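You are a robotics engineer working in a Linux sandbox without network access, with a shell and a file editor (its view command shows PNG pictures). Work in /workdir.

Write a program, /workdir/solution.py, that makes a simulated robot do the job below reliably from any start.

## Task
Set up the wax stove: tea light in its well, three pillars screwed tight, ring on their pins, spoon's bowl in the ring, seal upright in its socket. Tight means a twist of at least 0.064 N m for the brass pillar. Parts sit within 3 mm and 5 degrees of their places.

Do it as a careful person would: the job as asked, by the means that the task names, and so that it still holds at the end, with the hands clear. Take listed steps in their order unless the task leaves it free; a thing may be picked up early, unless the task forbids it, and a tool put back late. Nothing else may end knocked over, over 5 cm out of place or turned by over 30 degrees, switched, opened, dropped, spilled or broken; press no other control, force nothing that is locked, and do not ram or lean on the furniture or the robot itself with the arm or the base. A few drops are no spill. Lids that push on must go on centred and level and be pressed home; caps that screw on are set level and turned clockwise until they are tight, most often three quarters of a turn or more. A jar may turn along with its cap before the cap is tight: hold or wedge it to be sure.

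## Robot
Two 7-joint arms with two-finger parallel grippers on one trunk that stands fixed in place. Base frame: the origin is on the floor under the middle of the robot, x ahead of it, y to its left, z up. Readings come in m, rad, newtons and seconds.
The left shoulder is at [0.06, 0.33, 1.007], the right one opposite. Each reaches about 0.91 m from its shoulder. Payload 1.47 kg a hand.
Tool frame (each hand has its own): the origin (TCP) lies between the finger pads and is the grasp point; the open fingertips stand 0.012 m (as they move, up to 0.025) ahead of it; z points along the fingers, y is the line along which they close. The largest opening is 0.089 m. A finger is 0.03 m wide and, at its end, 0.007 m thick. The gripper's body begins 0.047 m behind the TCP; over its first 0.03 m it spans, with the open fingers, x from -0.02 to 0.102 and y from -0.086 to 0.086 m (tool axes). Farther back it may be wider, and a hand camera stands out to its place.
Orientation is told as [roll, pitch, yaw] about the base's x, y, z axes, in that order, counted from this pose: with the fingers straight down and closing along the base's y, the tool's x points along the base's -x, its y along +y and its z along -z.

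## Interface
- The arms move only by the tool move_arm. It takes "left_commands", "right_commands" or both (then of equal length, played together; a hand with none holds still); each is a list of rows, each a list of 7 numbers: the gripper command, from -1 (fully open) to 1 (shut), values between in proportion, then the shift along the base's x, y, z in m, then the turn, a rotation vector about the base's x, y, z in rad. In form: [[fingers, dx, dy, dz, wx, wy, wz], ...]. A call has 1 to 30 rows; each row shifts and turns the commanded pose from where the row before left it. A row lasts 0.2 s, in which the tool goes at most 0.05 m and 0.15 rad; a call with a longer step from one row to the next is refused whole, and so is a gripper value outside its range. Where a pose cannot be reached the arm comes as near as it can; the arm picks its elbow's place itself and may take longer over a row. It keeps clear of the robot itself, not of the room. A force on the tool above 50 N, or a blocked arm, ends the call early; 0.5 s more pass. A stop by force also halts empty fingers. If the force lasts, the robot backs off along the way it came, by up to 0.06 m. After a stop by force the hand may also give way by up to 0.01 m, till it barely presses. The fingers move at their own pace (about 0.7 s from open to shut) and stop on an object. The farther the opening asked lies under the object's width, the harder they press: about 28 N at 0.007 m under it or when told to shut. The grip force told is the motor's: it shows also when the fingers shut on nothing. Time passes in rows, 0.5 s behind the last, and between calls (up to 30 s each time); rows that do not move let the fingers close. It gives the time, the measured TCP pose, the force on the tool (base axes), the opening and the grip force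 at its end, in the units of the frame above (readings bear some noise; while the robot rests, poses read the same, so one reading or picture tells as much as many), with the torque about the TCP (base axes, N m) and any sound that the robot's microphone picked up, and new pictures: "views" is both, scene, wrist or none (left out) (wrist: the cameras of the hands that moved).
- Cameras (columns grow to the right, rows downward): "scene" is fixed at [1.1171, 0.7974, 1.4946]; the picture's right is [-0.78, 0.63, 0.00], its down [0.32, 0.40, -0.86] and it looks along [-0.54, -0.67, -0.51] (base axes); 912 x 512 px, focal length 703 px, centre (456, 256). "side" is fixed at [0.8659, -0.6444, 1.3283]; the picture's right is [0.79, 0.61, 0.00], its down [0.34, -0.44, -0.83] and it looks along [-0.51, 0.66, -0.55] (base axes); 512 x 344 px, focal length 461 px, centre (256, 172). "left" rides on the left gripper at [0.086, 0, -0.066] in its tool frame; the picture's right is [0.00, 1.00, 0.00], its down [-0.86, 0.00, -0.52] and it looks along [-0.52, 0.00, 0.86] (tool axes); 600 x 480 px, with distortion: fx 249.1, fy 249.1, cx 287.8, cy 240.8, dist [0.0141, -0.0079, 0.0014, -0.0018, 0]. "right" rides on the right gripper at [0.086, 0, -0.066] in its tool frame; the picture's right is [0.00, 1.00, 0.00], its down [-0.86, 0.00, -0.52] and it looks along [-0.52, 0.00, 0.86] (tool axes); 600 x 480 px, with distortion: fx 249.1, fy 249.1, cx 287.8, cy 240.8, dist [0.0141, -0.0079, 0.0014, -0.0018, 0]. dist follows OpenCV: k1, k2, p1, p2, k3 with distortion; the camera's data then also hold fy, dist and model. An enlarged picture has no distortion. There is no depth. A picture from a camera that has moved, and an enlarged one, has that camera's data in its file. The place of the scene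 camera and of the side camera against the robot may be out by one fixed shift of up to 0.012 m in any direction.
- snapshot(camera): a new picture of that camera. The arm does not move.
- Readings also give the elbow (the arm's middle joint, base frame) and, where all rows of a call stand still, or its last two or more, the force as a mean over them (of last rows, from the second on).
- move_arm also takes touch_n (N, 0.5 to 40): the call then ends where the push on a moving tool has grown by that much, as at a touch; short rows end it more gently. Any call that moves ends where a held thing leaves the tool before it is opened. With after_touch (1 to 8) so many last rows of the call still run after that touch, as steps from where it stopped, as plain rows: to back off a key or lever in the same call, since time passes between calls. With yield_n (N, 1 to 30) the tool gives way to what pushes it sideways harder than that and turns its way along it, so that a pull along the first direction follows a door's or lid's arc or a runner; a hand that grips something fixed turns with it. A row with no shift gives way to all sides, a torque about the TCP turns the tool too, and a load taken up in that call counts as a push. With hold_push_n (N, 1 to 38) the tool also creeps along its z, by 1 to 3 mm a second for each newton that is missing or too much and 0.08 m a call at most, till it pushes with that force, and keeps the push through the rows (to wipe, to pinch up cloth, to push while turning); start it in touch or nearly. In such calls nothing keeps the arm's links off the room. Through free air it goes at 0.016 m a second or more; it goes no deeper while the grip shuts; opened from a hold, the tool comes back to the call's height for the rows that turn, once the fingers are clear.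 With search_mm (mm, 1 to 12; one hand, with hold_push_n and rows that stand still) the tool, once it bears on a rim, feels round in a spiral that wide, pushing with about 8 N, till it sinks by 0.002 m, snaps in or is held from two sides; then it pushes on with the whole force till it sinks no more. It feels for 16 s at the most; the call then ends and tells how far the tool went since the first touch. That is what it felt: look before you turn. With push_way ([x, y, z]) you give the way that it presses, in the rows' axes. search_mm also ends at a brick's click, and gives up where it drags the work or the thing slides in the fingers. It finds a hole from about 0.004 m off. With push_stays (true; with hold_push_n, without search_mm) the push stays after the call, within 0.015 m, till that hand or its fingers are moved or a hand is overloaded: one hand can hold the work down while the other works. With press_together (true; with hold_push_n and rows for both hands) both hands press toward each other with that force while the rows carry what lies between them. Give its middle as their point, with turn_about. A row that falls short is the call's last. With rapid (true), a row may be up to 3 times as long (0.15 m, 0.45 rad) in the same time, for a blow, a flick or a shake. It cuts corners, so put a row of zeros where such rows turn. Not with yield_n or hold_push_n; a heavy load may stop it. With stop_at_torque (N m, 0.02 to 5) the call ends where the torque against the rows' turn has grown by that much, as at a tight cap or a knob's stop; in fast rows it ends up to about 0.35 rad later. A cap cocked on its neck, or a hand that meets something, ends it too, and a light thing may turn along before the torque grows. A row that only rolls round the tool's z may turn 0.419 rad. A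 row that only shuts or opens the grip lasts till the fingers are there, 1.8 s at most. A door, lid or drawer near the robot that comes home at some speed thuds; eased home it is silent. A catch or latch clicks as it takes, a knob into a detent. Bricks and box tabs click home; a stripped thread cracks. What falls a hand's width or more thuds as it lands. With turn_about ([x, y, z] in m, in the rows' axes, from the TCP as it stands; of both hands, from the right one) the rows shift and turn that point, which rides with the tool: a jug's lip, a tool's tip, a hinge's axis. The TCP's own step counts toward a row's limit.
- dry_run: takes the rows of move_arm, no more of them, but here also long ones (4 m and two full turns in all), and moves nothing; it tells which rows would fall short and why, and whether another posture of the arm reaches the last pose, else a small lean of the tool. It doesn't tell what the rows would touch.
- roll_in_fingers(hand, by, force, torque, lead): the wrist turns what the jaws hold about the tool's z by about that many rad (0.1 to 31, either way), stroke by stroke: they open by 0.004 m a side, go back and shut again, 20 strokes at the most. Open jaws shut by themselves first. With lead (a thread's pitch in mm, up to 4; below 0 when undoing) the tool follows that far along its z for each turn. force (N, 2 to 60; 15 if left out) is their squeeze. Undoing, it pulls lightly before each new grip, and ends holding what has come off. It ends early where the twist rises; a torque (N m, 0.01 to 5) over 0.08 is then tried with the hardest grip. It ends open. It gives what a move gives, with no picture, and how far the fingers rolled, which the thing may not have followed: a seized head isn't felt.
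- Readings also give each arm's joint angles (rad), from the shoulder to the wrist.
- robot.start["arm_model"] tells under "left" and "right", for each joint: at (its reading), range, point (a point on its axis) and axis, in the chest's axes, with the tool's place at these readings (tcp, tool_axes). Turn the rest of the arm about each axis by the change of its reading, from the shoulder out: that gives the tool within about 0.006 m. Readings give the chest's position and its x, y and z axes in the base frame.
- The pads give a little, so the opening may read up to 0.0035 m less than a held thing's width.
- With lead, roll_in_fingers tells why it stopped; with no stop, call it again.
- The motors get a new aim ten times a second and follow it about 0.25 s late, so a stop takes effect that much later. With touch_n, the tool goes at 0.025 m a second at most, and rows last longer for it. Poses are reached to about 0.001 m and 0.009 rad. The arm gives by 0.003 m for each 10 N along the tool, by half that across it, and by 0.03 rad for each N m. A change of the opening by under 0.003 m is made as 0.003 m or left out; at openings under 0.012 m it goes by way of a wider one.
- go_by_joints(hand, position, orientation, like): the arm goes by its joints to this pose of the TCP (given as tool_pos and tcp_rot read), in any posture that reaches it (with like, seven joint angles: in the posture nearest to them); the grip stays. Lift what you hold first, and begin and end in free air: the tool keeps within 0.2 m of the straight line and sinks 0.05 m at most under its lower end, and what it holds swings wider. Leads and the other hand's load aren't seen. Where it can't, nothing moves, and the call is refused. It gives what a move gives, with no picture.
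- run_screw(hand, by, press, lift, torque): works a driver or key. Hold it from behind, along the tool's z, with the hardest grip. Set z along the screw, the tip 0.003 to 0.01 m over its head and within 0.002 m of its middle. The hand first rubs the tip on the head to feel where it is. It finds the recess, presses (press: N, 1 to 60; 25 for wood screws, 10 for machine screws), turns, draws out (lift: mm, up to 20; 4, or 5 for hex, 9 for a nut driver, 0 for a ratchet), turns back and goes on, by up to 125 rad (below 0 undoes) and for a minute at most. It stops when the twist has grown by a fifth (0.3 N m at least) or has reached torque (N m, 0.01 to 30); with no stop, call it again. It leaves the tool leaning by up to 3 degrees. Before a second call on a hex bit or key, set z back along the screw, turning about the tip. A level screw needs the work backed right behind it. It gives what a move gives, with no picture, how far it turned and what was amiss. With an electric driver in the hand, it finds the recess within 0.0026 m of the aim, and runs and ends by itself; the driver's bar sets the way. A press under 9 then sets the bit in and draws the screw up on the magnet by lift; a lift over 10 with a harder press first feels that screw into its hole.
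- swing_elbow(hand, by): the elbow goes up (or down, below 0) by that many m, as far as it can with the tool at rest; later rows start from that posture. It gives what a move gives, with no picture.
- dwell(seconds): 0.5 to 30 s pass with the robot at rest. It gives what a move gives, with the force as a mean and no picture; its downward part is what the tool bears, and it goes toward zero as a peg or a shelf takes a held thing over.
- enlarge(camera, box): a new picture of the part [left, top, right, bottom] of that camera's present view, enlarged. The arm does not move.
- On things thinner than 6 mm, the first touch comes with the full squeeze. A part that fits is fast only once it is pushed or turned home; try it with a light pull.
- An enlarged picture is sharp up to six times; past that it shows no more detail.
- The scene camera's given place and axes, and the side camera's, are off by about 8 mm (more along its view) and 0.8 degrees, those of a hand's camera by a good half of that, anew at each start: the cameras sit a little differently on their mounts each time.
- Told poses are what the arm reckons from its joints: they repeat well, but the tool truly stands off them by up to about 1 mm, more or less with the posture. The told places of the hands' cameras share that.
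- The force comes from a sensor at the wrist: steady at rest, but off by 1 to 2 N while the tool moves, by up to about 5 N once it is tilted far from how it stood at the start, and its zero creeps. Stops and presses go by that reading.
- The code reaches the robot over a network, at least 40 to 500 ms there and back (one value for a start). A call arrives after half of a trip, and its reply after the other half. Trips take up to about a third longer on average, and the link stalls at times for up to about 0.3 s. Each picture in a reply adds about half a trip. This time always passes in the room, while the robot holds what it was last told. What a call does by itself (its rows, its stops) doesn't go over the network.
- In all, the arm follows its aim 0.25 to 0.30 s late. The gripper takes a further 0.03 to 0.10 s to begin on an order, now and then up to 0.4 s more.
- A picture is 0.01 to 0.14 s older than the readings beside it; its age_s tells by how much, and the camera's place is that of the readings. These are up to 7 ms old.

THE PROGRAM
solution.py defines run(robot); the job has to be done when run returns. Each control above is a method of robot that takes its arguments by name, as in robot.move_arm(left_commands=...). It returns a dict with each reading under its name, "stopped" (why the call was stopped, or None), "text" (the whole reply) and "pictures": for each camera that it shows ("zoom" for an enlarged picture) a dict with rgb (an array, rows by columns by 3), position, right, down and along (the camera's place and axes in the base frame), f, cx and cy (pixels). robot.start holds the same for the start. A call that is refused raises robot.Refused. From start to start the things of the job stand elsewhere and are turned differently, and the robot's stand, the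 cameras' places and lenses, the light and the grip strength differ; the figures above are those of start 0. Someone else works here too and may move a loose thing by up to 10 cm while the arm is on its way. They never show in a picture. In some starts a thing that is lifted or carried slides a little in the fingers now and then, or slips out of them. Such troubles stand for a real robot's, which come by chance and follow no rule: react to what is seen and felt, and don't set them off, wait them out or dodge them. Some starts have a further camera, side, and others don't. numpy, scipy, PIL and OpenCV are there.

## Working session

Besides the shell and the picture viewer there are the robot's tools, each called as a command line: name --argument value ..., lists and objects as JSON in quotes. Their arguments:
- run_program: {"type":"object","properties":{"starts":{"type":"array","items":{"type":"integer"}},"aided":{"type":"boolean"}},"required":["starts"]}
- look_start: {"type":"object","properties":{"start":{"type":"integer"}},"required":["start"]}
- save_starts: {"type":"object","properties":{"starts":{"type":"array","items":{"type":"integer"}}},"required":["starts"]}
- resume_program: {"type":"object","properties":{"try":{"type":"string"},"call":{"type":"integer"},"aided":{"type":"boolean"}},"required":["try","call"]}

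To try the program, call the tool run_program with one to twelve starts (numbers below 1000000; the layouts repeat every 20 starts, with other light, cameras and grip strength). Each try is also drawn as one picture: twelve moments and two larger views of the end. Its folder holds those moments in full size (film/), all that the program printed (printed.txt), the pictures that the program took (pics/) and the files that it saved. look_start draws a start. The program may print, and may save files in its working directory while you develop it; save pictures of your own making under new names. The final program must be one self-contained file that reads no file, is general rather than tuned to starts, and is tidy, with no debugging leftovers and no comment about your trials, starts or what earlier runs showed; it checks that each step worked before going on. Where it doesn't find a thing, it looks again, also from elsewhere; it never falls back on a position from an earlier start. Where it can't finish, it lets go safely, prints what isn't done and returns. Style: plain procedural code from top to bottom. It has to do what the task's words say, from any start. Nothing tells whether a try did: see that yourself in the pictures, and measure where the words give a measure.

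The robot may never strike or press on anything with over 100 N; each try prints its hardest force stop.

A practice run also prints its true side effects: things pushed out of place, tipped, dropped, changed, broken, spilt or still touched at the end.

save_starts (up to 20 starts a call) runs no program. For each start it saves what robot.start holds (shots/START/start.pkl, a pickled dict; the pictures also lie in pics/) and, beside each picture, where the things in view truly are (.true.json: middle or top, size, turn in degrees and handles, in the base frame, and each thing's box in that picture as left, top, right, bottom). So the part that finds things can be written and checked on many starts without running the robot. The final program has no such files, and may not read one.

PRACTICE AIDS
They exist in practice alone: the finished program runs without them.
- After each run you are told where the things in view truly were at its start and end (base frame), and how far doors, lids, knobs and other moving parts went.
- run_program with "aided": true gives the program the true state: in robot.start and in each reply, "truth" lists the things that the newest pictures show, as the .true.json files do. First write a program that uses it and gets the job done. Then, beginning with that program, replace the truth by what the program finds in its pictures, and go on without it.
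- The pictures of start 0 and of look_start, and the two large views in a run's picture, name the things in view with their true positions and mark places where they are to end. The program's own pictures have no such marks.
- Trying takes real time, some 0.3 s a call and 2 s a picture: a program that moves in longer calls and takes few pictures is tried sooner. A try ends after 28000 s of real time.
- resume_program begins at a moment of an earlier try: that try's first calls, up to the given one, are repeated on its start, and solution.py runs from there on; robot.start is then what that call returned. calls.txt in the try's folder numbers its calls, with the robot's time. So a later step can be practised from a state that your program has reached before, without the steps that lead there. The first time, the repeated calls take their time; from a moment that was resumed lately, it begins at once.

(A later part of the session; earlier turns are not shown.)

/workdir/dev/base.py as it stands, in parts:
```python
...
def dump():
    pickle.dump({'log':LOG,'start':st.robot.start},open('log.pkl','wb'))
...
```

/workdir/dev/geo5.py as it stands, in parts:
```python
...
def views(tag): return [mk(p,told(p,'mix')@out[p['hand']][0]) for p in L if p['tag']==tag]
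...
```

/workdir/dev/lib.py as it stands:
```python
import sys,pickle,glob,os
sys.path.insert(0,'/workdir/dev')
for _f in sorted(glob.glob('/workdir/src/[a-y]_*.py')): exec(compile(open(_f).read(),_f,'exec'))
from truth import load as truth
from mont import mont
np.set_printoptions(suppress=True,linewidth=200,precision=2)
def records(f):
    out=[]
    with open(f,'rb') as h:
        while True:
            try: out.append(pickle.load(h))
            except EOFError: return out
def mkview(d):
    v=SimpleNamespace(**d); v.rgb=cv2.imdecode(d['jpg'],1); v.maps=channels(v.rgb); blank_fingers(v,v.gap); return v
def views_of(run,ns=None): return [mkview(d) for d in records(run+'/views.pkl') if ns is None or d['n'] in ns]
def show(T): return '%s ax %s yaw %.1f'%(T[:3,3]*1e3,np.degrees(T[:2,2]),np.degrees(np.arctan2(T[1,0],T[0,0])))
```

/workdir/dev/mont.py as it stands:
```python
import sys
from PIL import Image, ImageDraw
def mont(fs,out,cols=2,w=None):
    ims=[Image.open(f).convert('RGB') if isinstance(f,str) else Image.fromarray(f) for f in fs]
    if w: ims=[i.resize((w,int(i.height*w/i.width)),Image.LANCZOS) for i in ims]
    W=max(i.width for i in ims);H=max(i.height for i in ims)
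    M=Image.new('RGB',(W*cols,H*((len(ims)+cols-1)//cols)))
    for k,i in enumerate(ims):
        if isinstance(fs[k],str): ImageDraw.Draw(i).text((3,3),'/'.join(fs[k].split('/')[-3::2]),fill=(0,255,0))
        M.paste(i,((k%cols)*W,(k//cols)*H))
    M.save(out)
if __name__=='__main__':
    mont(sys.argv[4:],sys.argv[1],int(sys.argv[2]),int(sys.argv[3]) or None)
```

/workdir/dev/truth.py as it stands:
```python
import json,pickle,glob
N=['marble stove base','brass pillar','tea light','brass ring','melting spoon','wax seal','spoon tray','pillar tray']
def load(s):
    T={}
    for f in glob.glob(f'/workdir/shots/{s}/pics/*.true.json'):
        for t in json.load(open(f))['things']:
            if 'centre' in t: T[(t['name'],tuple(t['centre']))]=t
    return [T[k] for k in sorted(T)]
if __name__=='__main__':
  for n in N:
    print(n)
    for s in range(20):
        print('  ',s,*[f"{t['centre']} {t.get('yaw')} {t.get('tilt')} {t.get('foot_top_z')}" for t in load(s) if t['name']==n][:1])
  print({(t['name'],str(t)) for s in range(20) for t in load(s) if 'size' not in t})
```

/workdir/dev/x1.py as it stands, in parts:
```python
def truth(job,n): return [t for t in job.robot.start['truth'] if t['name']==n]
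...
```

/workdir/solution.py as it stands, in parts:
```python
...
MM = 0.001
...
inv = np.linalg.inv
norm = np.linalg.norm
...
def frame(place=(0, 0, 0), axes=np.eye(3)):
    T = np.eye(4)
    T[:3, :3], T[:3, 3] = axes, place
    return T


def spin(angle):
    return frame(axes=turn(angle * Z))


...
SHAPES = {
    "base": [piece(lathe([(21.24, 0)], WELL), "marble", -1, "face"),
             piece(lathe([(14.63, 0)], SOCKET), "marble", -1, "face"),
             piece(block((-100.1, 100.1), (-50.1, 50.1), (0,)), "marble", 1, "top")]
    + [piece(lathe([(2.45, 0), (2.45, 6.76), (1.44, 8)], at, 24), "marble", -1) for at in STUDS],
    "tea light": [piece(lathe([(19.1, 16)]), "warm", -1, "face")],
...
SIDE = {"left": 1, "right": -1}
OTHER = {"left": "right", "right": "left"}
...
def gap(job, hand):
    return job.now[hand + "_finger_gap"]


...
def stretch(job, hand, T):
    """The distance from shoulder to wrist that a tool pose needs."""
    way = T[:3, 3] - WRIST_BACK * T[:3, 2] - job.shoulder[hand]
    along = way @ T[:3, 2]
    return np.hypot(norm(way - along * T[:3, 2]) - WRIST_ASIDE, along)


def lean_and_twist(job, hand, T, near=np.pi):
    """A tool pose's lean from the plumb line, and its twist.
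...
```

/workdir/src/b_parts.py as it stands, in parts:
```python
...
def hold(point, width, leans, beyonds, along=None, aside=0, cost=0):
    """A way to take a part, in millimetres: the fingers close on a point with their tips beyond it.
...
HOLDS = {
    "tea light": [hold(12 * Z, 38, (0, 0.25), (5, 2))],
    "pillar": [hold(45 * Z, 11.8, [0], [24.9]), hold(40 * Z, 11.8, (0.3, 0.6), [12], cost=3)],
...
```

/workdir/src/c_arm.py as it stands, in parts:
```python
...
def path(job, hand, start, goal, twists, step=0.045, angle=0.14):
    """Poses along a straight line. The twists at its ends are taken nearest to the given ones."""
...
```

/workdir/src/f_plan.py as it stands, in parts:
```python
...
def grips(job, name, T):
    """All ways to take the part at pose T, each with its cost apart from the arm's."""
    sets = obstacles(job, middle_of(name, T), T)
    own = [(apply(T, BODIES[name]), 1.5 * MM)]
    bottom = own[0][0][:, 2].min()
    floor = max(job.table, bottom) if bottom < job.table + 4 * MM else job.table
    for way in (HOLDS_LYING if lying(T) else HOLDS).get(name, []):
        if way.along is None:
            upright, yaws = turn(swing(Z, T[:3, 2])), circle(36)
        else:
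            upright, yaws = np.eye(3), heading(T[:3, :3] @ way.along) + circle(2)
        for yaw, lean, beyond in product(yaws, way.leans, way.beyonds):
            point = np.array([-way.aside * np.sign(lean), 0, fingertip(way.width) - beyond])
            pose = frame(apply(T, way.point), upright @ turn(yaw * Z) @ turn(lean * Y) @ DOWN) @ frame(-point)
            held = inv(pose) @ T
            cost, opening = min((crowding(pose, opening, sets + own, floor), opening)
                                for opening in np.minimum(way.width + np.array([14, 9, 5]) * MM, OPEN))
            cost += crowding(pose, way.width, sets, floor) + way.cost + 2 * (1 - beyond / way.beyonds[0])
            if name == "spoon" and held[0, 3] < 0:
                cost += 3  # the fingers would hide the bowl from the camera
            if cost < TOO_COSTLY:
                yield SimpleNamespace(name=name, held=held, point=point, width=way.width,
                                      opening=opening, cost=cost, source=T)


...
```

```bash
cd /workdir && cat > dev/hook.py <<'E'


# ---- DEV HOOKS
import pickle as _pk, time as _time, os as _os, builtins as _bi
np.set_printoptions(suppress=True, linewidth=200, precision=2)
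_J = []
def say(*a):
    with open('dbg.txt', 'a') as f:
        _bi.print('%6.1f' % _J[0].now['t'] if _J else '', *a, file=f)
def print(*a):
    say('PRINT', *a); _bi.print(*a)
def show(T):
    return '%s ax %s yaw %.1f' % (np.round(T[:3, 3] * 1e3, 1), np.round(np.degrees(np.arcsin(T[:2, 2].clip(-1, 1))), 1), np.degrees(np.arctan2(T[1, 0], T[0, 0])))
_call, _look, _fit, _plan, _bring, _detect, _cal, _ml, _mb, _new = call, look, fit, plan, bring, detect, calibrate, measure_load, measure_base, new_job
_n = [0]; _last = [None]; _quiet = [0]
def call(job, control, **k):
    if not _J: _J.append(job)
    _n[0] += 1
    r = _call(job, control, **k); _last[0] = r
    if control == 'dry_run':
        if 'fall short' in r['text']: say('#%d' % _n[0], 'dry', r['text'][:200].replace('\n', ' '))
    elif control not in ('enlarge', 'dwell'):
        h = k.get('hand') or ('left' if 'left_commands' in k else 'right')
        opt = ' '.join('%s=%s' % (a, b) for a, b in k.items() if not a.endswith('_commands') and a not in ('hand', 'push_way'))
        extra = [l for l in r['text'].split('\n') if not l.startswith(('left_', 'right_', 'chest', 't:', 'stopped', 'left joints', 'right joints'))]
        say('#%d' % _n[0], control if control != 'move_arm' else 'mv%d' % len(k[h + '_commands']), h[0], opt, np.array(r[h + '_tool_pos']) * 1e3, 'F', r[h + '_contact_force'], 'gap %.1f' % (1e3 * r[h + '_finger_gap']), 'j7 %.1f' % r[h + '_joint angles'][6], (r['stopped'] or '').replace('the force on the tool changed by as much as was asked; the commanded pose now lies on the row', 'TOUCH').replace('stopped in ', '')[:110].split("'s line")[0], *extra)
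    return r
def look(job, hand, point, radius):
    v = _look(job, hand, point, radius); v.n = _n[0]
    d = {k: x for k, x in vars(v).items() if k != 'maps'}; d['gap'] = gap(job, hand); d['hand'] = hand
    d['file'] = sorted(f for f in _os.listdir('pics') if f.endswith('.png'))[-1] if _os.path.isdir('pics') else None
    d['jpg'] = cv2.imencode('.jpg', _last[0]['pictures']['zoom']['rgb'], [1, 98, cv2.IMWRITE_JPEG_SAMPLING_FACTOR, cv2.IMWRITE_JPEG_SAMPLING_FACTOR_444])[1]
    with open('views.pkl', 'ab') as f: _pk.dump(d, f)
    return v
def fit(views, shape, T, spread, reaches, basis=None, hidden=()):
    out, q = _fit(views, shape, T, spread, reaches, basis, hidden)
    name = ([k for k in SHAPES if SHAPES[k][0] is shape[0]] + ['?'])[0]
    with open('fits.pkl', 'ab') as f: _pk.dump(dict(views=[getattr(v, 'n', -1) for v in views], name=name, T0=T, T=out, q=q, spread=spread, reaches=reaches, basis=basis, hidden=[h.astype('f4') for h in hidden], kind=_quiet[0]), f)
    if not _quiet[0]: say('   fit', name, [getattr(v, 'n', -1) for v in views], show(out), 'q %.2f' % q, 'moved', np.round((out[:3, 3] - T[:3, 3]) * 1e3, 1))
    elif _quiet[0] == 'detect': _qs.append(q)
    return out, q
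_qs = []
def detect(job, views, name, spot, radius):
    _quiet[0] = 'detect'; del _qs[:]; t = _time.process_time()
    out = _detect(job, views, name, spot, radius); _quiet[0] = 0
    say('   detect', name, [v.n for v in views], '%.1fs' % (_time.process_time() - t), np.array(_qs), ' | '.join(show(T) for T in out))
    return out
def calibrate(job, hand):
    _quiet[0] = 'detect'; del _qs[:]
    ok = _cal(job, hand); _quiet[0] = 0
    say('CAL', hand, ok, np.array(_qs[1::2]), show(job.mount[hand]), 'base', show(job.base), 'table %.4f' % job.table); return ok
def plan(job, name, poses, places):
    t = _time.process_time(); out = _plan(job, name, poses, places)
    if out:
        h, g, seat = out; a, b = g.source @ inv(g.held), job.base @ seat @ inv(g.held)
        say('PLAN', name, h, '%.1fs cost %.1f open %.0f' % (_time.process_time() - t, g.cost, g.opening * 1e3), 'held', show(g.held), 'seat', show(seat), *['lean %.2f tw %.2f st %.3f' % (norm(lean_and_twist(job, h, P)[0]), lean_and_twist(job, h, P)[1], stretch(job, h, P)) for P in (a, b)])
    return out
def measure_load(job, hand, view):
    b = job.load[hand].held; _quiet[0] = 'detect'; del _qs[:]; s = _ml(job, hand, view); _quiet[0] = 0
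    say('   load [%d]' % view.n, show(b), '->', show(job.load[hand].held), 'q', np.array(_qs), 'slid %.1f' % (s * 1e3)); return s
def bring(job, name, places):
    say('BRING', name, 'after call', _n[0])
    with open('states.pkl', 'ab') as f: _pk.dump((_n[0], {k: v for k, v in vars(job).items() if k not in ('robot', 'now', 'lens')}, {h: {k: v for k, v in job.lens[h].items()} for h in SIDE} if not _os.path.getsize('states.pkl') else None), f)
    return _bring(job, name, places)
E
cat > dev/build.sh <<'E'
#!/bin/bash
# build.sh [extra files]: dev build with hooks ; build.sh final : clean build
cd /workdir
if [ "$1" = final ]; then cat src/[a-y]_*.py > solution.py; else cat src/[a-y]_*.py dev/hook.py "$@" > solution.py; fi
python3 -m py_compile solution.py && wc -l solution.py; rm -rf __pycache__
E
chmod +x dev/build.sh; dev/build.sh
cat > dev/t2.py <<'E'
exec(open('dev/lib.py').read())
import time
def within_reach(*a): return True
def take_turn(job,h): job.parked={OTHER[h]}
for s in map(int,sys.argv[1:]):
    tr=truth(s); g=lambda n:[t for t in tr if t['name']==n]
    P=lambda t,z=None: frame(np.r_[t['centre'][:2],t['foot_top_z'][0] if z is None else z])@spin(np.radians(t['yaw']))
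    job=SimpleNamespace(shoulder={h:np.array([.06,.33*SIDE[h],1.007]) for h in SIDE},parked={'right'},table=.759,base=P(g('marble stove base')[0],.781),fixed=[],felt=[],done=[],
      loose={'tea light':[P(t) for t in g('tea light')],'pillar':[P(t) for t in g('brass pillar')],'ring':[P(t) for t in g('brass ring')],'spoon':[P(t,t['centre'][2]+.0018)@frame([-.0425,0,0]) for t in g('melting spoon')],'seal':[P(t) for t in g('wax seal')]})
    for t in g('pillar tray')+g('spoon tray'): job.fixed+=[('tray',P(t)),('tray floor',P(t))]
    for t in g('spoon tray'): job.fixed+=[('fittings',P(t))]
    line=[]
    for name,places in STEPS:
        places=list(places)
        while places:
            t0=time.time(); out=plan(job,name,job.loose[name],places)
            if out is None: line.append(name+' NONE'); places.pop(); continue
            h,gr,seat=out; a,b=gr.source@inv(gr.held),job.base@seat@inv(gr.held)
            line.append('%s %s %.0fs c%.0f l%.1f/%.1f t%.1f/%.1f'%(name[:3],h[0],time.time()-t0,gr.cost,norm(lean_and_twist(job,h,a)[0]),norm(lean_and_twist(job,h,b)[0]),lean_and_twist(job,h,a)[1],lean_and_twist(job,h,b)[1]))
            job.loose[name]=[T for T in job.loose[name] if T is not gr.source]; job.done.append((name,seat)); places=[p for p in places if norm(p[:3,3]-seat[:3,3])>MM]
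    print(s,' | '.join(line),flush=True)
E
timeout 500 python3 dev/t2.py 0 1 4 8 19
```

```text
1291 solution.py
0 tea light NONE | pil l 2s c0 l0.0/0.0 t2.1/3.1 | pil l 2s c0 l0.0/0.0 t2.0/2.5 | pil l 4s c3 l0.3/0.3 t3.1/2.6 | rin r 1s c2 l0.0/0.0 t0.5/3.1 | spo r 1s c2 l0.0/0.0 t1.5/1.3 | sea r 1s c0 l0.0/0.0 t3.3/3.0
1 tea light NONE | pil l 2s c0 l0.0/0.0 t2.1/3.2 | pil l 2s c0 l0.0/0.0 t2.0/3.0 | pil l 1s c0 l0.0/0.0 t2.9/4.3 | rin r 1s c2 l0.0/0.0 t2.9/2.6 | spo r 1s c2 l0.0/0.0 t3.9/4.5 | sea r 1s c0 l0.0/0.0 t3.1/3.3
4 tea light NONE | pil l 2s c0 l0.0/0.0 t4.3/3.2 | pil l 2s c0 l0.0/0.0 t4.3/3.0 | pil l 1s c0 l0.0/0.0 t3.2/4.5 | rin r 1s c1 l0.0/0.0 t3.5/3.8 | spoon NONE | sea r 1s c0 l0.0/0.0 t3.1/2.9
8 tea light NONE | pil l 2s c0 l0.0/0.0 t2.0/3.1 | pil l 2s c0 l0.0/0.0 t4.6/2.9 | pil l 2s c0 l0.0/0.0 t3.4/3.9 | rin l 1s c1 l0.0/0.0 t3.9/4.1 | spo r 1s c2 l0.0/0.0 t2.6/1.8 | sea r 1s c0 l0.0/0.0 t3.0/3.3
19 tea light NONE | pil l 2s c0 l0.0/0.0 t4.0/3.2 | pil l 2s c1 l0.0/0.0 t4.2/2.9 | pil l 1s c0 l0.0/0.0 t3.1/3.9 | rin r 1s c2 l0.0/0.0 t3.0/4.1 | spo r 1s c3 l0.2/0.2 t1.5/3.8 | sea r 2s c0 l0.3/0.3 t3.0/3.3
```

```bash
cd /workdir && python3 - <<'E'
s=open('src/b_parts.py').read()
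s=s.replace('''hold(12 * Z, 38, (0, 0.25), (5, 2))''','''hold(12 * Z, 38, (0, 0.25), (5, 2), aside=7)''')
open('src/b_parts.py','w').write(s)
s=open('src/f_plan.py').read()
s=s.replace('''point = np.array([-way.aside * np.sign(lean), 0,''','''point = np.array([-way.aside if lean > 0 else way.aside, 0,''')
open('src/f_plan.py','w').write(s)
E
wc -l src/*; ls src; timeout 550 python3 dev/t2.py 0 1 2 3 5 6 7 9 10 11 12 13 14 15 16 17 18 | cut -c1-250
```

```text
   99 src/a_head.py
  159 src/b_parts.py
  193 src/c_arm.py
  171 src/d_cam.py
  187 src/e_find.py
  130 src/f_plan.py
  288 src/g_steps.py
 1227 total
a_head.py
b_parts.py
c_arm.py
d_cam.py
e_find.py
f_plan.py
g_steps.py
0 tea l 3s c2 l0.0/0.0 t1.4/2.5 | pil l 3s c0 l0.0/0.0 t2.1/3.1 | pil l 4s c0 l0.0/0.0 t2.0/2.5 | pil l 5s c3 l0.3/0.3 t3.0/2.6 | rin r 1s c2 l0.0/0.0 t0.5/3.1 | spo r 1s c2 l0.0/0.0 t1.5/1.3 | sea r 1s c0 l0.0/0.0 t3.3/3.0
1 tea l 4s c0 l0.0/0.0 t3.3/3.4 | pil l 3s c0 l0.0/0.0 t2.1/3.2 | pil l 3s c0 l0.0/0.0 t2.0/3.0 | pil l 2s c0 l0.0/0.0 t2.9/4.3 | rin r 1s c2 l0.0/0.0 t2.9/2.6 | spo r 1s c2 l0.0/0.0 t3.9/4.5 | sea r 1s c0 l0.0/0.0 t3.1/3.3
2 tea l 4s c5 l0.0/0.0 t2.7/2.3 | pil l 4s c0 l0.0/0.0 t4.2/3.1 | pil l 4s c0 l0.0/0.0 t4.1/3.6 | pil l 2s c0 l0.0/0.0 t3.2/2.3 | rin l 1s c1 l0.0/0.0 t3.8/3.4 | spo l 1s c8 l0.2/0.2 t2.3/3.8 | sea r 1s c0 l0.0/0.0 t3.2/3.3
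3 tea l 4s c1 l0.0/0.0 t3.1/3.3 | pil l 4s c0 l0.0/0.0 t2.1/3.2 | pil l 3s c0 l0.0/0.0 t2.0/3.6 | pil l 2s c0 l0.0/0.0 t2.9/2.4 | rin l 1s c1 l0.0/0.0 t3.6/2.2 | spo l 1s c0 l0.0/0.0 t4.0/0.9 | sea r 0s c0 l0.0/0.0 t3.1/3.2
5 tea l 6s c0 l0.0/0.0 t3.4/3.9 | pil l 3s c0 l0.0/0.0 t2.0/3.2 | pil l 3s c0 l0.0/0.0 t2.1/3.3 | pil l 2s c0 l0.0/0.0 t3.0/1.8 | rin r 1s c1 l0.0/0.0 t3.3/2.5 | spo r 1s c3 l0.2/0.2 t1.4/4.0 | sea r 0s c0 l0.0/0.0 t3.1/3.4
6 tea l 2s c1 l0.0/0.0 t3.2/4.0 | pil l 4s c0 l0.0/0.0 t2.0/3.2 | pil l 3s c0 l0.0/0.0 t2.1/3.4 | pil l 2s c0 l0.0/0.0 t3.0/1.9 | rin l 1s c1 l0.0/0.0 t4.0/2.9 | spo l 1s c7 l0.0/0.0 t3.7/0.9 | sea l 1s c0 l0.0/0.0 t3.3/3.2
7 tea l 3s c5 l0.0/0.0 t3.4/2.2 | pil l 4s c0 l0.0/0.0 t1.9/3.2 | pil l 4s c0 l0.0/0.0 t2.0/2.9 | pil l 2s c0 l0.0/0.0 t3.3/4.3 | rin r 1s c1 l0.0/0.0 t0.5/3.2 | spo r 1s c2 l0.0/0.0 t5.0/1.7 | sea r 1s c0 l0.0/0.0 t3.4/3.1
9 tea l 33s c0 l0.0/0.0 t0.7/2.6 | pil l 4s c0 l0.0/0.0 t2.3/3.3 | pil l 3s c0 l0.0/0.0 t2.2/3.1 | pil l 3s c0 l0.0/0.0 t3.3/4.6 | rin l 1s c1 l0.0/0.0 t1.0/2.6 | spo l 1s c0 l0.0/0.0 t5.7/2.1 | sea r 1s c0 l0.0/0.0 t3.2/2.8
10 tea l 3s c1 l0.0/0.0 t3.2/3.5 | pil l 4s c0 l0.0/0.0 t4.2/3.1 | pil l 4s c0 l0.0/0.0 t4.3/3.7 | pil l 2s c0 l0.0/0.0 t3.2/2.6 | rin l 1s c1 l0.0/0.0 t3.8/2.5 | spo l 1s c0 l0.0/0.0 t5.6/1.0 | sea r 1s c0 l0.0/0.0 t3.0/3.2
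11 tea l 9s c0 l0.0/0.0 t2.4/4.0 | pil l 4s c0 l0.0/0.0 t1.9/3.1 | pil l 3s c0 l0.0/0.0 t1.8/2.8 | pil l 2s c0 l0.0/0.0 t3.0/4.0 | rin r 1s c1 l0.0/0.0 t3.4/2.4 | spo r 1s c6 l0.0/0.0 t3.0/1.2 | sea r 1s c0 l0.0/0.0 t3.1/3.4
12 tea l 11s c2 l0.0/0.0 t3.7/2.9 | pil l 4s c0 l0.0/0.0 t4.2/3.1 | pil l 4s c0 l0.0/0.0 t4.3/2.7 | pil l 2s c0 l0.0/0.0 t3.4/3.9 | rin l 1s c1 l0.0/0.0 t1.0/3.0 | spo r 1s c1 l0.0/0.0 t0.9/5.0 | sea r 1s c0 l0.0/0.0 t3.1/3.3
13 tea l 5s c0 l0.0/0.0 t0.6/3.7 | pil l 4s c0 l0.0/0.0 t2.1/3.1 | pil l 3s c0 l0.0/0.0 t2.0/3.7 | pil l 2s c0 l0.0/0.0 t3.1/2.7 | rin r 1s c2 l0.0/0.0 t3.1/2.6 | spo r 1s c2 l0.2/0.2 t4.3/0.5 | sea r 1s c0 l0.0/0.0 t3.1/3.1
14 tea l 13s c2 l0.0/0.0 t3.5/3.8 | pil l 4s c0 l0.0/0.0 t2.2/3.2 | pil l 4s c0 l0.0/0.0 t2.3/2.7 | pil l 2s c0 l0.0/0.0 t3.2/3.8 | rin r 1s c2 l0.0/0.0 t3.2/2.2 | spo r 1s c7 l0.0/0.0 t1.5/4.1 | sea r 1s c0 l0.0/0.0 t3.1/3.5
15 tea l 12s c1 l0.0/0.0 t0.5/2.3 | pil l 5s c0 l0.0/0.0 t1.9/3.1 | pil l 4s c0 l0.0/0.0 t1.8/3.0 | pil l 2s c0 l0.0/0.0 t3.3/4.2 | rin r 1s c4 l0.0/0.0 t0.8/3.4 | spo r 1s c2 l0.0/0.0 t1.9/1.7 | sea r 1s c0 l0.0/0.0 t3.2/3.2
16 tea l 7s c1 l0.0/0.0 t2.9/3.6 | pil l 4s c0 l0.0/0.0 t4.2/3.1 | pil l 3s c0 l0.0/0.0 t4.3/3.1 | pil l 2s c0 l0.0/0.0 t3.2/4.4 | rin l 1s c1 l0.0/0.0 t3.7/2.6 | spo l 1s c0 l0.0/0.0 t5.4/1.2 | sea l 1s c0 l0.0/0.0 t2.9/2.9
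17 tea l 6s c1 l0.0/0.0 t3.4/3.5 | pil l 3s c0 l0.0/0.0 t2.0/3.2 | pil l 3s c0 l0.0/0.0 t1.9/3.6 | pil l 2s c0 l0.0/0.0 t3.0/2.6 | rin l 1s c1 l0.0/0.0 t4.2/2.6 | spo l 1s c0 l0.0/0.0 t5.0/2.9 | sea r 1s c0 l0.0/0.0 t3.0/3.1
18 tea l 3s c2 l0.0/0.0 t1.5/2.8 | pil l 4s c0 l0.0/0.0 t4.4/3.1 | pil l 3s c0 l0.0/0.0 t4.5/2.5 | pil l 2s c0 l0.0/0.0 t3.0/3.8 | rin r 1s c2 l0.0/0.0 t1.7/2.2 | spo r 1s c2 l0.0/0.0 t1.1/3.2 | sea r 1s c0 l0.0/0.0 t3.3/3.2
```

```bash
cd /workdir
dev/build.sh
```

```text
1291 solution.py
```

run_program --starts '[20,23,24,39]'

```text
start 20: the program ran to its end; ended at 220 s after 130 calls; force stops 0; side effects: none; picture: runs/009_start20/film.png
truly, at the start (base frame, m): marble stove base middle [0.606, -0.042, 0.776], turned 142.0 degrees; tea light middle [0.587, 0.295, 0.767], turned -77.0 degrees; brass ring middle [0.537, -0.264, 0.783], turned -82.0 degrees; melting spoon middle [0.465, -0.301, 0.784], turned -82.0 degrees; wax seal middle [0.578, -0.333, 0.809], turned 131.0 degrees; brass pillar middle [0.564, 0.24, 0.796], turned -93.0 degrees; brass pillar middle [0.56, 0.185, 0.796], turned -93.0 degrees; brass pillar middle [0.557, 0.13, 0.796], turned -93.0 degrees; spoon tray middle [0.514, -0.307, 0.772], turned -82.0 degrees; pillar tray middle [0.525, 0.187, 0.767], turned -93.0 degrees; brush cap middle [0.7, -0.357, 0.768], turned 10.0 degrees; mixing saucer middle [0.725, -0.49, 0.768], turned -90.0 degrees; lemon pencil middle [0.788, 0.164, 0.769], turned -119.0 degrees; water brush middle [0.762, -0.128, 0.769], turned -123.0 degrees; yellow pencil middle [0.795, 0.159, 0.769], turned -119.0 degrees; orange pencil middle [0.802, 0.155, 0.769], turned -119.0 degrees
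truly, at the end (base frame, m): marble stove base middle [0.606, -0.042, 0.776], turned 142.0 degrees; tea light middle [0.638, -0.068, 0.787], turned -57.0 degrees; brass ring middle [0.537, -0.264, 0.783], turned -82.0 degrees; melting spoon middle [0.465, -0.301, 0.784], turned -82.0 degrees; wax seal middle [0.578, -0.333, 0.809], turned 131.0 degrees; brass pillar middle [0.564, 0.24, 0.796], turned -93.0 degrees; brass pillar middle [0.56, 0.185, 0.796], turned -93.0 degrees; brass pillar middle [0.557, 0.13, 0.796], turned -93.0 degrees; water brush middle [0.762, -0.128, 0.769], turned -123.0 degrees; pillar tray middle [0.525, 0.187, 0.767], turned -93.0 degrees; lemon pencil middle [0.788, 0.164, 0.769], turned -119.0 degrees; yellow pencil middle [0.795, 0.159, 0.769], turned -119.0 degrees; spoon tray middle [0.514, -0.307, 0.772], turned -82.0 degrees; orange pencil middle [0.802, 0.155, 0.769], turned -119.0 degrees; scarlet pencil middle [0.809, 0.151, 0.769], turned -119.0 degrees; cherry pencil middle [0.817, 0.147, 0.769], turned -119.0 degrees
Setback: the tea light does not sit right
Setback: no way was found to take the tea light
Setback: no way was found to take the tea light
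Setback: no way was found to take the tea light
Setback: no way was found to take the tea light
Setback: no way was found to take the tea light
Setback: no way was found to take the tea light
Stopped: no way was found to take the tea light. Not done: tea light, pillar, ring, spoon, seal

start 23: the program ran to its end; ended at 215 s after 126 calls; force stops 0; side effects: none; picture: runs/009_start23/film.png
truly, at the start (base frame, m): marble stove base middle [0.536, 0.13, 0.774], turned -161.0 degrees; tea light middle [0.526, 0.347, 0.775], turned 62.0 degrees; brass ring middle [0.551, -0.064, 0.783], turned -99.0 degrees; melting spoon middle [0.416, -0.151, 0.773], turned 175.0 degrees; wax seal middle [0.574, -0.239, 0.801], turned -153.0 degrees; brass pillar middle [0.555, 0.439, 0.796], turned -75.0 degrees; brass pillar middle [0.569, 0.386, 0.796], turned -75.0 degrees; brass pillar middle [0.584, 0.333, 0.796], turned -75.0 degrees; spoon tray middle [0.517, -0.099, 0.772], turned -99.0 degrees; pillar tray middle [0.536, 0.377, 0.767], turned -75.0 degrees; brush cap middle [0.7, -0.207, 0.768], turned 10.0 degrees; mixing saucer middle [0.725, -0.34, 0.768], turned -90.0 degrees
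truly, at the end (base frame, m): marble stove base middle [0.536, 0.13, 0.774], turned -161.0 degrees; tea light middle [0.576, 0.144, 0.784], turned 48.0 degrees; brass ring middle [0.551, -0.064, 0.783], turned -99.0 degrees; melting spoon middle [0.416, -0.151, 0.773], turned 175.0 degrees; wax seal middle [0.574, -0.239, 0.801], turned -153.0 degrees; brass pillar middle [0.555, 0.439, 0.796], turned -75.0 degrees; brass pillar middle [0.569, 0.386, 0.796], turned -75.0 degrees; brass pillar middle [0.584, 0.333, 0.796], turned -75.0 degrees; water brush middle [0.762, 0.022, 0.769], turned -89.0 degrees; spoon tray middle [0.517, -0.099, 0.772], turned -99.0 degrees; lemon pencil middle [0.788, 0.314, 0.769], turned -119.0 degrees; yellow pencil middle [0.795, 0.309, 0.769], turned -119.0 degrees; craft mat middle [0.889, 0.087, 0.761], turned -90.0 degrees; orange pencil middle [0.802, 0.305, 0.769], turned -119.0 degrees; scarlet pencil middle [0.809, 0.301, 0.769], turned -119.0 degrees; cherry pencil middle [0.817, 0.297, 0.769], turned -119.0 degrees
Setback: the tea light does not sit right
Setback: no way was found to take the tea light
Setback: no way was found to take the tea light
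Setback: no way was found to take the tea light
Setback: no way was found to take the tea light
Setback: no way was found to take the tea light
Setback: no way was found to take the tea light
Stopped: no way was found to take the tea light. Not done: tea light, pillar, ring, spoon, seal

start 24: the program ran to its end; ended at 1194 s after 572 calls; force stops 0; side effects: none; picture: runs/009_start24/film.png
truly, at the start (base frame, m): marble stove base middle [0.609, 0.052, 0.774], turned -95.0 degrees; tea light middle [0.553, 0.387, 0.775], turned 42.0 degrees; brass ring middle [0.608, -0.144, 0.783], turned -92.0 degrees; melting spoon middle [0.494, -0.11, 0.767], turned -100.0 degrees; wax seal middle [0.558, -0.287, 0.801], turned 68.0 degrees; brass pillar middle [0.627, 0.369, 0.796], turned -108.0 degrees; brass pillar middle [0.61, 0.317, 0.796], turned -108.0 degrees; brass pillar middle [0.593, 0.265, 0.796], turned -108.0 degrees; spoon tray middle [0.578, -0.183, 0.772], turned -92.0 degrees; pillar tray middle [0.577, 0.328, 0.767], turned -108.0 degrees
truly, at the end (base frame, m): marble stove base middle [0.608, 0.053, 0.774], turned -94.0 degrees; tea light middle [0.611, 0.094, 0.784], turned -23.0 degrees; brass ring middle [0.608, -0.144, 0.783], turned -92.0 degrees; melting spoon middle [0.494, -0.11, 0.767], turned -100.0 degrees; wax seal middle [0.558, -0.287, 0.801], turned 68.0 degrees; brass pillar middle [0.645, 0.207, 0.766], turned 77.0 degrees; brass pillar middle [0.639, 0.093, 0.81], turned 171.0 degrees; brass pillar middle [0.592, 0.265, 0.796], turned -108.0 degrees; pillar tray middle [0.575, 0.328, 0.767], turned -108.0 degrees; lemon pencil middle [0.839, 0.264, 0.769], turned -118.0 degrees; yellow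 pencil middle [0.846, 0.26, 0.769], turned -118.0 degrees; orange pencil middle [0.853, 0.255, 0.769], turned -118.0 degrees; scarlet pencil middle [0.86, 0.251, 0.769], turned -118.0 degrees; cherry pencil middle [0.867, 0.248, 0.769], turned -118.0 degrees; magenta pencil middle [0.874, 0.244, 0.769], turned -118.0 degrees; crimson pencil middle [0.882, 0.24, 0.769], turned -118.0 degrees
Setback: the tea light is not where it was seen
Setback: the tea light did not go down into its place
Setback: the pillar is not where it was seen
Setback: the fingers met something beside the pillar
Setback: no way was found to take the pillar
Setback: the fingers met something beside the pillar
Setback: no way was found to take the pillar
Setback: the pillar did not come tight
Setback: the fingers met something beside the pillar
Setback: no way was found to take the pillar
Setback: the fingers met something beside the pillar
Stopped: the fingers met something beside the pillar. Not done: pillar, ring, spoon, seal

start 39: the program ran to its end; ended at 977 s after 421 calls; force stops 0; side effects: none; picture: runs/009_start39/film.png
truly, at the start (base frame, m): marble stove base middle [0.68, 0.043, 0.776], turned -7.0 degrees; tea light middle [0.603, 0.367, 0.775], turned 22.0 degrees; brass ring middle [0.651, -0.111, 0.783], turned -78.0 degrees; melting spoon middle [0.549, -0.247, 0.767], turned -84.0 degrees; wax seal middle [0.639, -0.184, 0.809], turned 162.0 degrees; brass pillar middle [0.678, 0.418, 0.796], turned -105.0 degrees; brass pillar middle [0.664, 0.365, 0.796], turned -105.0 degrees; brass pillar middle [0.649, 0.312, 0.796], turned -105.0 degrees; pillar tray middle [0.63, 0.374, 0.767], turned -105.0 degrees; spoon tray middle [0.632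, -0.156, 0.772], turned -78.0 degrees; lemon pencil middle [0.888, 0.314, 0.769], turned -119.0 degrees
truly, at the end (base frame, m): marble stove base middle [0.68, 0.043, 0.776], turned -7.0 degrees; tea light middle [0.638, 0.048, 0.785], turned 47.0 degrees; brass ring middle [0.651, -0.111, 0.783], turned -78.0 degrees; melting spoon middle [0.549, -0.247, 0.767], turned -84.0 degrees; wax seal middle [0.639, -0.184, 0.809], turned 162.0 degrees; brass pillar middle [0.677, 0.418, 0.796], turned -105.0 degrees; brass pillar middle [0.66, 0.03, 0.811], turned -159.0 degrees; brass pillar middle [0.641, 0.077, 0.811], turned -114.0 degrees; pillar tray middle [0.629, 0.374, 0.767], turned -105.0 degrees; water brush middle [0.862, 0.022, 0.769], turned -125.0 degrees; lemon pencil middle [0.888, 0.314, 0.769], turned -119.0 degrees; yellow pencil middle [0.895, 0.309, 0.769], turned -119.0 degrees; orange pencil middle [0.902, 0.305, 0.769], turned -119.0 degrees; scarlet pencil middle [0.909, 0.301, 0.769], turned -119.0 degrees; spoon tray middle [0.632, -0.156, 0.772], turned -78.0 degrees; cherry pencil middle [0.917, 0.297, 0.769], turned -119.0 degrees
Setback: no way was found to take the pillar
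Setback: no way was found to take the pillar
Setback: no way was found to take the pillar
Setback: no way was found to take the pillar
Setback: no way was found to take the pillar
Setback: no way was found to take the pillar
Setback: no way was found to take the pillar
Setback: no way was found to take the pillar
Setback: no way was found to take the pillar
Stopped: no way was found to take the pillar. Not done: pillar, ring, spoon, seal
```

```bash
cd /workdir; cat runs/009_start20/dbg.txt | cut -c1-230 | head -150
```

```text
   3.6 #1 mv14 l  [ 329.9  419.9 1079.8] F [0.0, -0.3, 0.0] gap 88.9 j7 -1.4 
   5.6 #2 mv7 r  [ 450.     0.6 1021.8] F [0.7, -0.1, 0.2] gap 88.9 j7 -2.5 
  10.3 #5 mv14 r  [ 568.6   92.4 1024.6] F [-0.3, 0.0, 0.4] gap 88.9 j7 -0.9 
  11.5    detect base [4, 7] 1.6s [0.52 0.52 0.32 0.51 0.51] [611.2 -42.4 777.9] ax [-0.5  0.9] yaw 142.6
  16.9 #8 mv15 r  [527.5 -31.2 895.8] F [0.0, 0.1, 0.2] gap 88.9 j7 -2.5 
  19.8 #11 mv4 r  [602.5 -41.4 902.1] F [0.1, 0.5, -0.6] gap 88.9 j7 -2.8 
  23.5 #14 mv9 r  [601.8 -16.7 900.7] F [-0.1, 0.1, -0.4] gap 88.9 j7 -1.7 
  28.0 #17 mv12 r  [599.2 -52.8 901.5] F [0.2, 0.1, 0.1] gap 88.9 j7 -0.9 
  31.5 #20 mv4 r  [644.1 -11.2 895.8] F [0.0, 0.1, -0.4] gap 88.9 j7 -0.4 
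  32.6 CAL right True [0.86 1.   0.99 0.92 0.96] [-3.7  3.1  2.1] ax [-0.   0.1] yaw 0.2 base [606.1 -43.3 782.7] ax [-0.8  0.3] yaw 142.2 table 0.7592
  35.4 #23 mv5 r  [ 596.8 -208.3 1020.5] F [0.0, 0.3, -0.4] gap 88.9 j7 -1.0 
  40.7 #26 mv13 r  [ 442.3 -236.4 1021.9] F [0.2, 0.2, -0.3] gap 88.9 j7 -2.7 
  41.8    detect tea light [25, 28] 0.5s [0.   0.13 0.   0.   0.  ] 
  41.8    detect pillar [25, 28] 1.0s [0.14 0.2  0.11 0.25 0.19 0.14 0.14 0.24 0.14] 
  41.8    detect ring [25, 28] 0.8s [0.59 0.59 0.58 0.16 0.18] [ 537.3 -264.   781.2] ax [-0.6 -2.1] yaw 37.7
  41.8    detect spoon [25, 28] 1.9s [0.4  0.55 0.66 0.41 0.39] [ 459.8 -259.3  786.3] ax [ 0.9 -0.5] yaw -82.2
  41.8    detect seal [25, 28] 1.0s [0.41 0.37 0.44 0.21 0.2 ] 
  41.8    detect tray [25, 28] 1.1s [0.47 0.49 0.3  0.3  0.32 0.42 0.23] [ 513.1 -309.4  757.3] ax [-0.  0.] yaw -82.5
  50.9 #29 mv10 r  [ 329.8 -420.6 1079.2] F [-0.1, 0.2, -0.3] gap 88.9 j7 -2.1 
  54.8 #30 mv16 l  [522.  -43.4 900.7] F [-0.1, -0.1, 0.1] gap 88.9 j7 -2.2 
  57.7 #33 mv4 l  [597.  -43.9 907.1] F [0.4, 0.2, 0.2] gap 88.9 j7 -2.6 
  61.4 #36 mv9 l  [598.1 -58.7 888.2] F [0.1, 0.1, 0.2] gap 88.9 j7 -1.5 
  65.8 #39 mv12 l  [595.3 -32.3 906.5] F [0.0, -0.2, 0.0] gap 88.9 j7 -0.5 
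  68.5 #42 mv3 l  [623.  -69.7 904.1] F [0.1, 0.0, -0.1] gap 88.9 j7 -0.3 
  69.7 CAL left True [0.95 1.   0.99 1.   0.99] [ 1.4 -1.9 14.7] ax [-0.  -0.4] yaw -0.1 base [605.5 -41.9 783.1] ax [-0.9  0.2] yaw 142.4 table 0.7596
  72.0 #45 mv5 l  [ 605.4  125.1 1021.8] F [-0.1, -0.1, -0.1] gap 88.9 j7 -0.7 
  76.6 #48 mv13 l  [ 456.1  172.6 1021.2] F [-0.1, -0.2, -0.1] gap 88.9 j7 -2.3 
  77.7    detect tea light [47, 50] 0.4s [0.88 0.88 0.22 0.26 0.29] [586.4 295.3 759.4] ax [ 0.5 -2.6] yaw -0.3
  77.7    detect pillar [47, 50] 1.0s [0.4  0.41 0.29 0.36 0.39 0.36 0.41 0.47 0.36] [563.  238.9 771.8] ax [0. 0.] yaw 0.1
  77.7    detect ring [47, 50] 0.6s [0.13 0.14 0.13 0.1  0.12] 
  77.7    detect spoon [47, 50] 1.4s [0.15 0.14 0.17 0.14 0.18] 
  77.7    detect seal [47, 50] 1.0s [0.14 0.13 0.12 0.34 0.12] 
  77.7    detect tray [47, 50] 1.2s [0.46 0.46 0.16 0.23 0.23 0.17 0.18] [524.3 187.5 758.8] ax [-0.  0.] yaw -93.1
  77.7 BRING tea light after call 50
  85.5 #51 mv5 l  [544.8 240.2 970.9] F [0.0, -0.2, 0.1] gap 88.9 j7 -2.1 
  90.0 #54 mv13 l  [647.7 262.3 970.1] F [0.2, -0.6, 0.1] gap 88.9 j7 -0.6 
  91.1    detect tea light [53, 56] 0.3s [0.8  0.8  0.79 0.18 0.27] [586.1 295.1 759.7] ax [ 1.9 -1.8] yaw 0.1
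  91.1    detect pillar [53, 56] 0.9s [0.44 0.37 0.4  0.5  0.35 0.28 0.34 0.38 0.57] [563.6 185.6 755.1] ax [0. 0.] yaw 0.3
  91.1    detect ring [53, 56] 0.6s [0.12 0.13 0.14 0.14 0.13] 
  91.1    detect spoon [53, 56] 1.6s [0.17 0.25 0.16 0.18 0.22] 
  91.1    detect seal [53, 56] 0.8s [0.17 0.11 0.19 0.18 0.16] 
  91.1 PLAN tea light left 2.0s cost 0.6 open 52 held [ 7.   0.  31.1] ax [ 0. -0.] yaw -90.0 seat [-42.   0.  -5.] ax [0. 0.] yaw -120.0 lean 0.05 tw 1.63 st 0.462 lean 0.02 tw 2.56 st 0.618
  99.8 #58 mv8 l  [586.6 300.2 888.8] F [-0.1, -0.7, 0.1] gap 88.9 j7 -1.6 
 101.1 #59 mv1 l  [586.5 300.5 888.8] F [0.0, -0.3, 0.2] gap 51.9 j7 -1.6 
 102.2    fit tea light [61] [586.8 295.2 759.1] ax [ 0.1 -0.1] yaw -0.4 q 1.00 moved [ 0.7  0.1 -0.6]
 102.2    fit tea light [53, 56, 61] [586.7 295.3 758.9] ax [ 0.5 -0.3] yaw -0.7 q 0.87 moved [ 0.6  0.2 -0.7]
 107.0 #62 mv10 l touch_n=3 [587.5 301.4 790.5] F [0.0, -0.2, 0.2] gap 51.9 j7 -1.7 
 108.1    fit tea light [64] [586.9 295.1 759.5] ax [ 0.1 -0.2] yaw 0.3 q 1.00 moved [ 0.3 -0.2  0.6]
 108.1    fit tea light [53, 56, 61, 64] [586.8 295.  759.5] ax [ 0.1 -0.1] yaw -1.3 q 0.88 moved [ 0.1 -0.3  0.6]
 110.0 #65 mv1 l  [587.6 302.1 790.2] F [0.1, -0.2, 0.3] gap 38.1 j7 -1.7 
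 112.6 #67 mv4 l  [587.4 302.  905.2] F [0.2, -0.4, -0.1] gap 38.1 j7 -1.6 
 115.5 #68 mv11 l  [636.2 -61.1 904.1] F [0.1, -0.1, -0.4] gap 37.6 j7 -0.7 
 116.7    load [70] [ 8.1 -0.2 30.5] ax [-1.8  2.1] yaw -88.5 -> [ 6.1 -0.4 38.6] ax [0.4 2.1] yaw -88.4 q [0.32 0.34 0.58 0.33 0.58 0.53 0.58 0.37 0.29 0.25 0.25] slid 9.1
 116.7    fit base [70] [605.6 -41.8 783.1] ax [-0.9  0.2] yaw 142.4 q 0.99 moved [ 0.   0.1 -0. ]
 117.9 #71 mv1 l  [636.2 -60.6 913. ] F [0.0, -0.1, -0.2] gap 37.6 j7 -0.7 
 118.7 #72 mv1 l  [637.  -61.3 914.4] F [0.0, -0.1, -0.2] gap 37.6 j7 -0.7 
 119.8    load [74] [ 6.1 -0.4 38.6] ax [0.4 2.1] yaw -88.4 -> [ 6.  -0.4 38.7] ax [0.6 2. ] yaw -88.4 q [0.61] slid 0.2
 119.8    fit base [74] [605.5 -41.8 783.3] ax [-0.9  0.2] yaw 142.4 q 0.99 moved [-0.1  0.   0.2]
 124.0 #75 mv9 l touch_n=3 [635.5 -61.1 830.2] F [-0.1, -0.2, 0.0] gap 37.6 j7 -0.7 
 125.1    load [77] [ 6.  -0.4 38.7] ax [0.6 2. ] yaw -88.4 -> [10.6 -0.8 51.9] ax [-3.9  2. ] yaw -88.6 q [0.   0.   0.27 0.   0.29 0.   0.44 0.37 0.37 0.   0.  ] slid 15.4
 125.1    fit base [77] [605.7 -41.8 782.9] ax [-0.9  0.2] yaw 142.4 q 0.83 moved [ 0.3 -0.  -0.3]
 126.5 #78 mv1 l touch_n=3 [636.  -59.9 839.7] F [0.4, -0.2, -0.1] gap 37.6 j7 -0.6 
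 128.4 #80 mv1 l  [637.  -61.  839.8] F [0.0, -0.1, -0.1] gap 37.6 j7 -0.6 
 130.4 #82 mv1 l  [635.8 -60.4 840.2] F [0.0, -0.1, 0.1] gap 37.6 j7 -0.6 
 132.3 #84 mv1 l  [636.  -60.4 840.1] F [-0.1, -0.1, 0.0] gap 37.6 j7 -0.6 
 134.3 #86 mv1 l  [637.  -60.8 839.8] F [0.1, -0.2, 0.1] gap 37.6 j7 -0.6 
 137.4 #88 mv7 l touch_n=3 [636.5 -61.1 827.9] F [0.0, -0.2, 0.2] gap 37.6 j7 -0.6 
 139.6 #90 mv1 l  [636.6 -61.1 828.1] F [0.0, 0.0, 0.3] gap 47.5 j7 -0.6 
 140.8 #91 mv3 l  [636.6 -59.4 898.6] F [-0.2, 0.3, 0.1] gap 47.5 j7 -0.7 
 141.9    fit base [93] [605.7 -41.8 783.1] ax [-0.8  0.2] yaw 142.4 q 0.99 moved [-0.1  0.   0.1]
 141.9    fit tea light [93] [640.1 -69.8 776.2] ax [ 0.3 -1.4] yaw 20.8 q 0.45 moved [ 1.  -2.4 -2.5]
 141.9 PRINT Setback: the tea light does not sit right
 141.9 BRING tea light after call 93
 145.4 #94 mv13 l  [ 329.3  418.3 1078.6] F [0.0, 0.0, 0.4] gap 47.5 j7 -1.1 
 148.8 #95 mv10 r  [581.  -32.2 971.1] F [0.1, 0.3, -0.3] gap 88.9 j7 -2.4 
 154.1 #98 mv13 r  [673.  -19.4 972.8] F [0.2, -0.1, -0.4] gap 88.9 j7 -0.7 
 155.2    detect tea light [97, 100] 0.3s [0.51 0.   0.14 0.13 0.  ] [638.3 -68.8 768.2] ax [2.4 1. ] yaw 0.1
 155.2    detect pillar [97, 100] 0.8s [0.2  0.25 0.   0.   0.16 0.18 0.18 0.12 0.17] 
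 155.2    detect ring [97, 100] 0.6s [0.11 0.12 0.13 0.14 0.12] 
 155.2    detect spoon [97, 100] 1.8s [0.1  0.19 0.24 0.28 0.26] 
 155.2    detect seal [97, 100] 0.9s [0.16 0.17 0.31 0.1  0.25] 
 155.2 PRINT Setback: no way was found to take the tea light
 155.2 BRING tea light after call 100
 162.7 #101 mv1 r  [673.2 -21.5 973.9] F [0.2, 0.0, -0.3] gap 88.9 j7 -0.7 
 167.3 #104 mv13 r  [580.6 -30.5 970.2] F [0.2, -0.1, -0.3] gap 88.9 j7 -2.4 
 168.4    detect tea light [103, 106] 0.3s [0.52 0.   0.09 0.14 0.  ] [638.5 -69.2 767.7] ax [1.9 1.2] yaw 0.3
 168.4    detect pillar [103, 106] 0.9s [0.19 0.   0.1  0.12 0.11 0.   0.   0.13 0.16] 
 168.4    detect ring [103, 106] 0.6s [0.09 0.09 0.18 0.12] 
 168.4    detect spoon [103, 106] 1.8s [0.11 0.12 0.13 0.17 0.24] 
 168.4    detect seal [103, 106] 0.8s [0.12 0.15 0.14 0.15 0.11] 
 168.4 PRINT Setback: no way was found to take the tea light
 168.4 BRING tea light after call 106
 175.7 #107 mv1 r  [580.2 -31.1 970.6] F [0.1, 0.1, -0.4] gap 88.9 j7 -2.4 
 180.2 #110 mv13 r  [674.4 -22.2 974.3] F [0.0, 0.0, -0.3] gap 88.9 j7 -0.7 
 181.3    detect tea light [109, 112] 0.3s [0.55 0.   0.11 0.11 0.17] [638.8 -69.2 767.9] ax [1.1 1.3] yaw 0.4
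 181.3    detect pillar [109, 112] 0.8s [0.23 0.26 0.12 0.12 0.15 0.12 0.   0.   0.27] 
 181.3    detect ring [109, 112] 0.6s [0.09 0.11 0.21 0.14 0.19] 
 181.3    detect spoon [109, 112] 1.7s [0.1  0.08 0.17 0.3  0.14] 
 181.3    detect seal [109, 112] 0.9s [0.14 0.14 0.29 0.14 0.18] 
 181.3 PRINT Setback: no way was found to take the tea light
 181.3 BRING tea light after call 112
 188.6 #113 mv1 r  [673.5 -21.4 974.2] F [0.3, 0.0, -0.4] gap 88.9 j7 -0.7 
 193.1 #116 mv13 r  [581.4 -32.  969.6] F [0.3, 0.1, -0.7] gap 88.9 j7 -2.4 
 194.2    detect tea light [115, 118] 0.3s [0.51 0.   0.17 0.   0.17] [638.2 -69.1 767.6] ax [2.5 0.7] yaw 0.3
 194.2    detect pillar [115, 118] 0.9s [0.   0.21 0.14 0.1  0.17 0.   0.14 0.21 0.16] 
 194.2    detect ring [115, 118] 0.6s [0.09 0.09 0.17 0.17 0.14] 
 194.2    detect spoon [115, 118] 1.6s [0.09 0.12 0.15 0.14 0.11] 
 194.2    detect seal [115, 118] 0.9s [0.15 0.15 0.23 0.2  0.29] 
 194.2 PRINT Setback: no way was found to take the tea light
 194.2 BRING tea light after call 118
 201.5 #119 mv1 r  [580.7 -32.  970.2] F [0.3, 0.0, -0.5] gap 88.9 j7 -2.4 
 206.0 #122 mv13 r  [672.3 -21.3 974.6] F [0.1, -0.3, 0.0] gap 88.9 j7 -0.7 
 207.2    detect tea light [121, 124] 0.3s [0.52 0.   0.17 0.08 0.17] [638.4 -69.1 767.6] ax [2.  0.9] yaw 0.3
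 207.2    detect pillar [121, 124] 0.9s [0.25 0.   0.15 0.22 0.13 0.11 0.14 0.11 0.2 ] 
 207.2    detect ring [121, 124] 0.6s [0.09 0.09 0.14 0.12 0.18] 
 207.2    detect spoon [121, 124] 1.6s [0.11 0.18 0.11 0.3  0.27] 
 207.2    detect seal [121, 124] 0.8s [0.13 0.17 0.16 0.27 0.11] 
 207.2 PRINT Setback: no way was found to take the tea light
 207.2 BRING tea light after call 124
 214.2 #125 mv1 r  [673.4 -21.3 974.1] F [0.3, 0.2, -0.3] gap 88.9 j7 -0.7 
 218.8 #128 mv13 r  [581.4 -31.5 969.8] F [0.0, 0.1, -0.1] gap 88.9 j7 -2.4 
 219.9    detect tea light [127, 130] 0.3s [0.54 0.   0.16 0.15 0.1 ] [638.7 -68.9 767.9] ax [1.  0.8] yaw 0.3
 219.9    detect pillar [127, 130] 0.9s [0.23 0.12 0.22 0.14 0.13 0.19 0.15 0.   0.  ] 
 219.9    detect ring [127, 130] 0.6s [0.1  0.14 0.2  0.12 0.2 ] 
 219.9    detect spoon [127, 130] 1.6s [0.09 0.11 0.3  0.14 0.16] 
 219.9    detect seal [127, 130] 0.8s [0.16 0.16 0.09 0.16 0.25] 
 219.9 PRINT Setback: no way was found to take the tea light
 219.9 PRINT Stopped: no way was found to take the tea light. Not done: tea light, pillar, ring, spoon, seal
```

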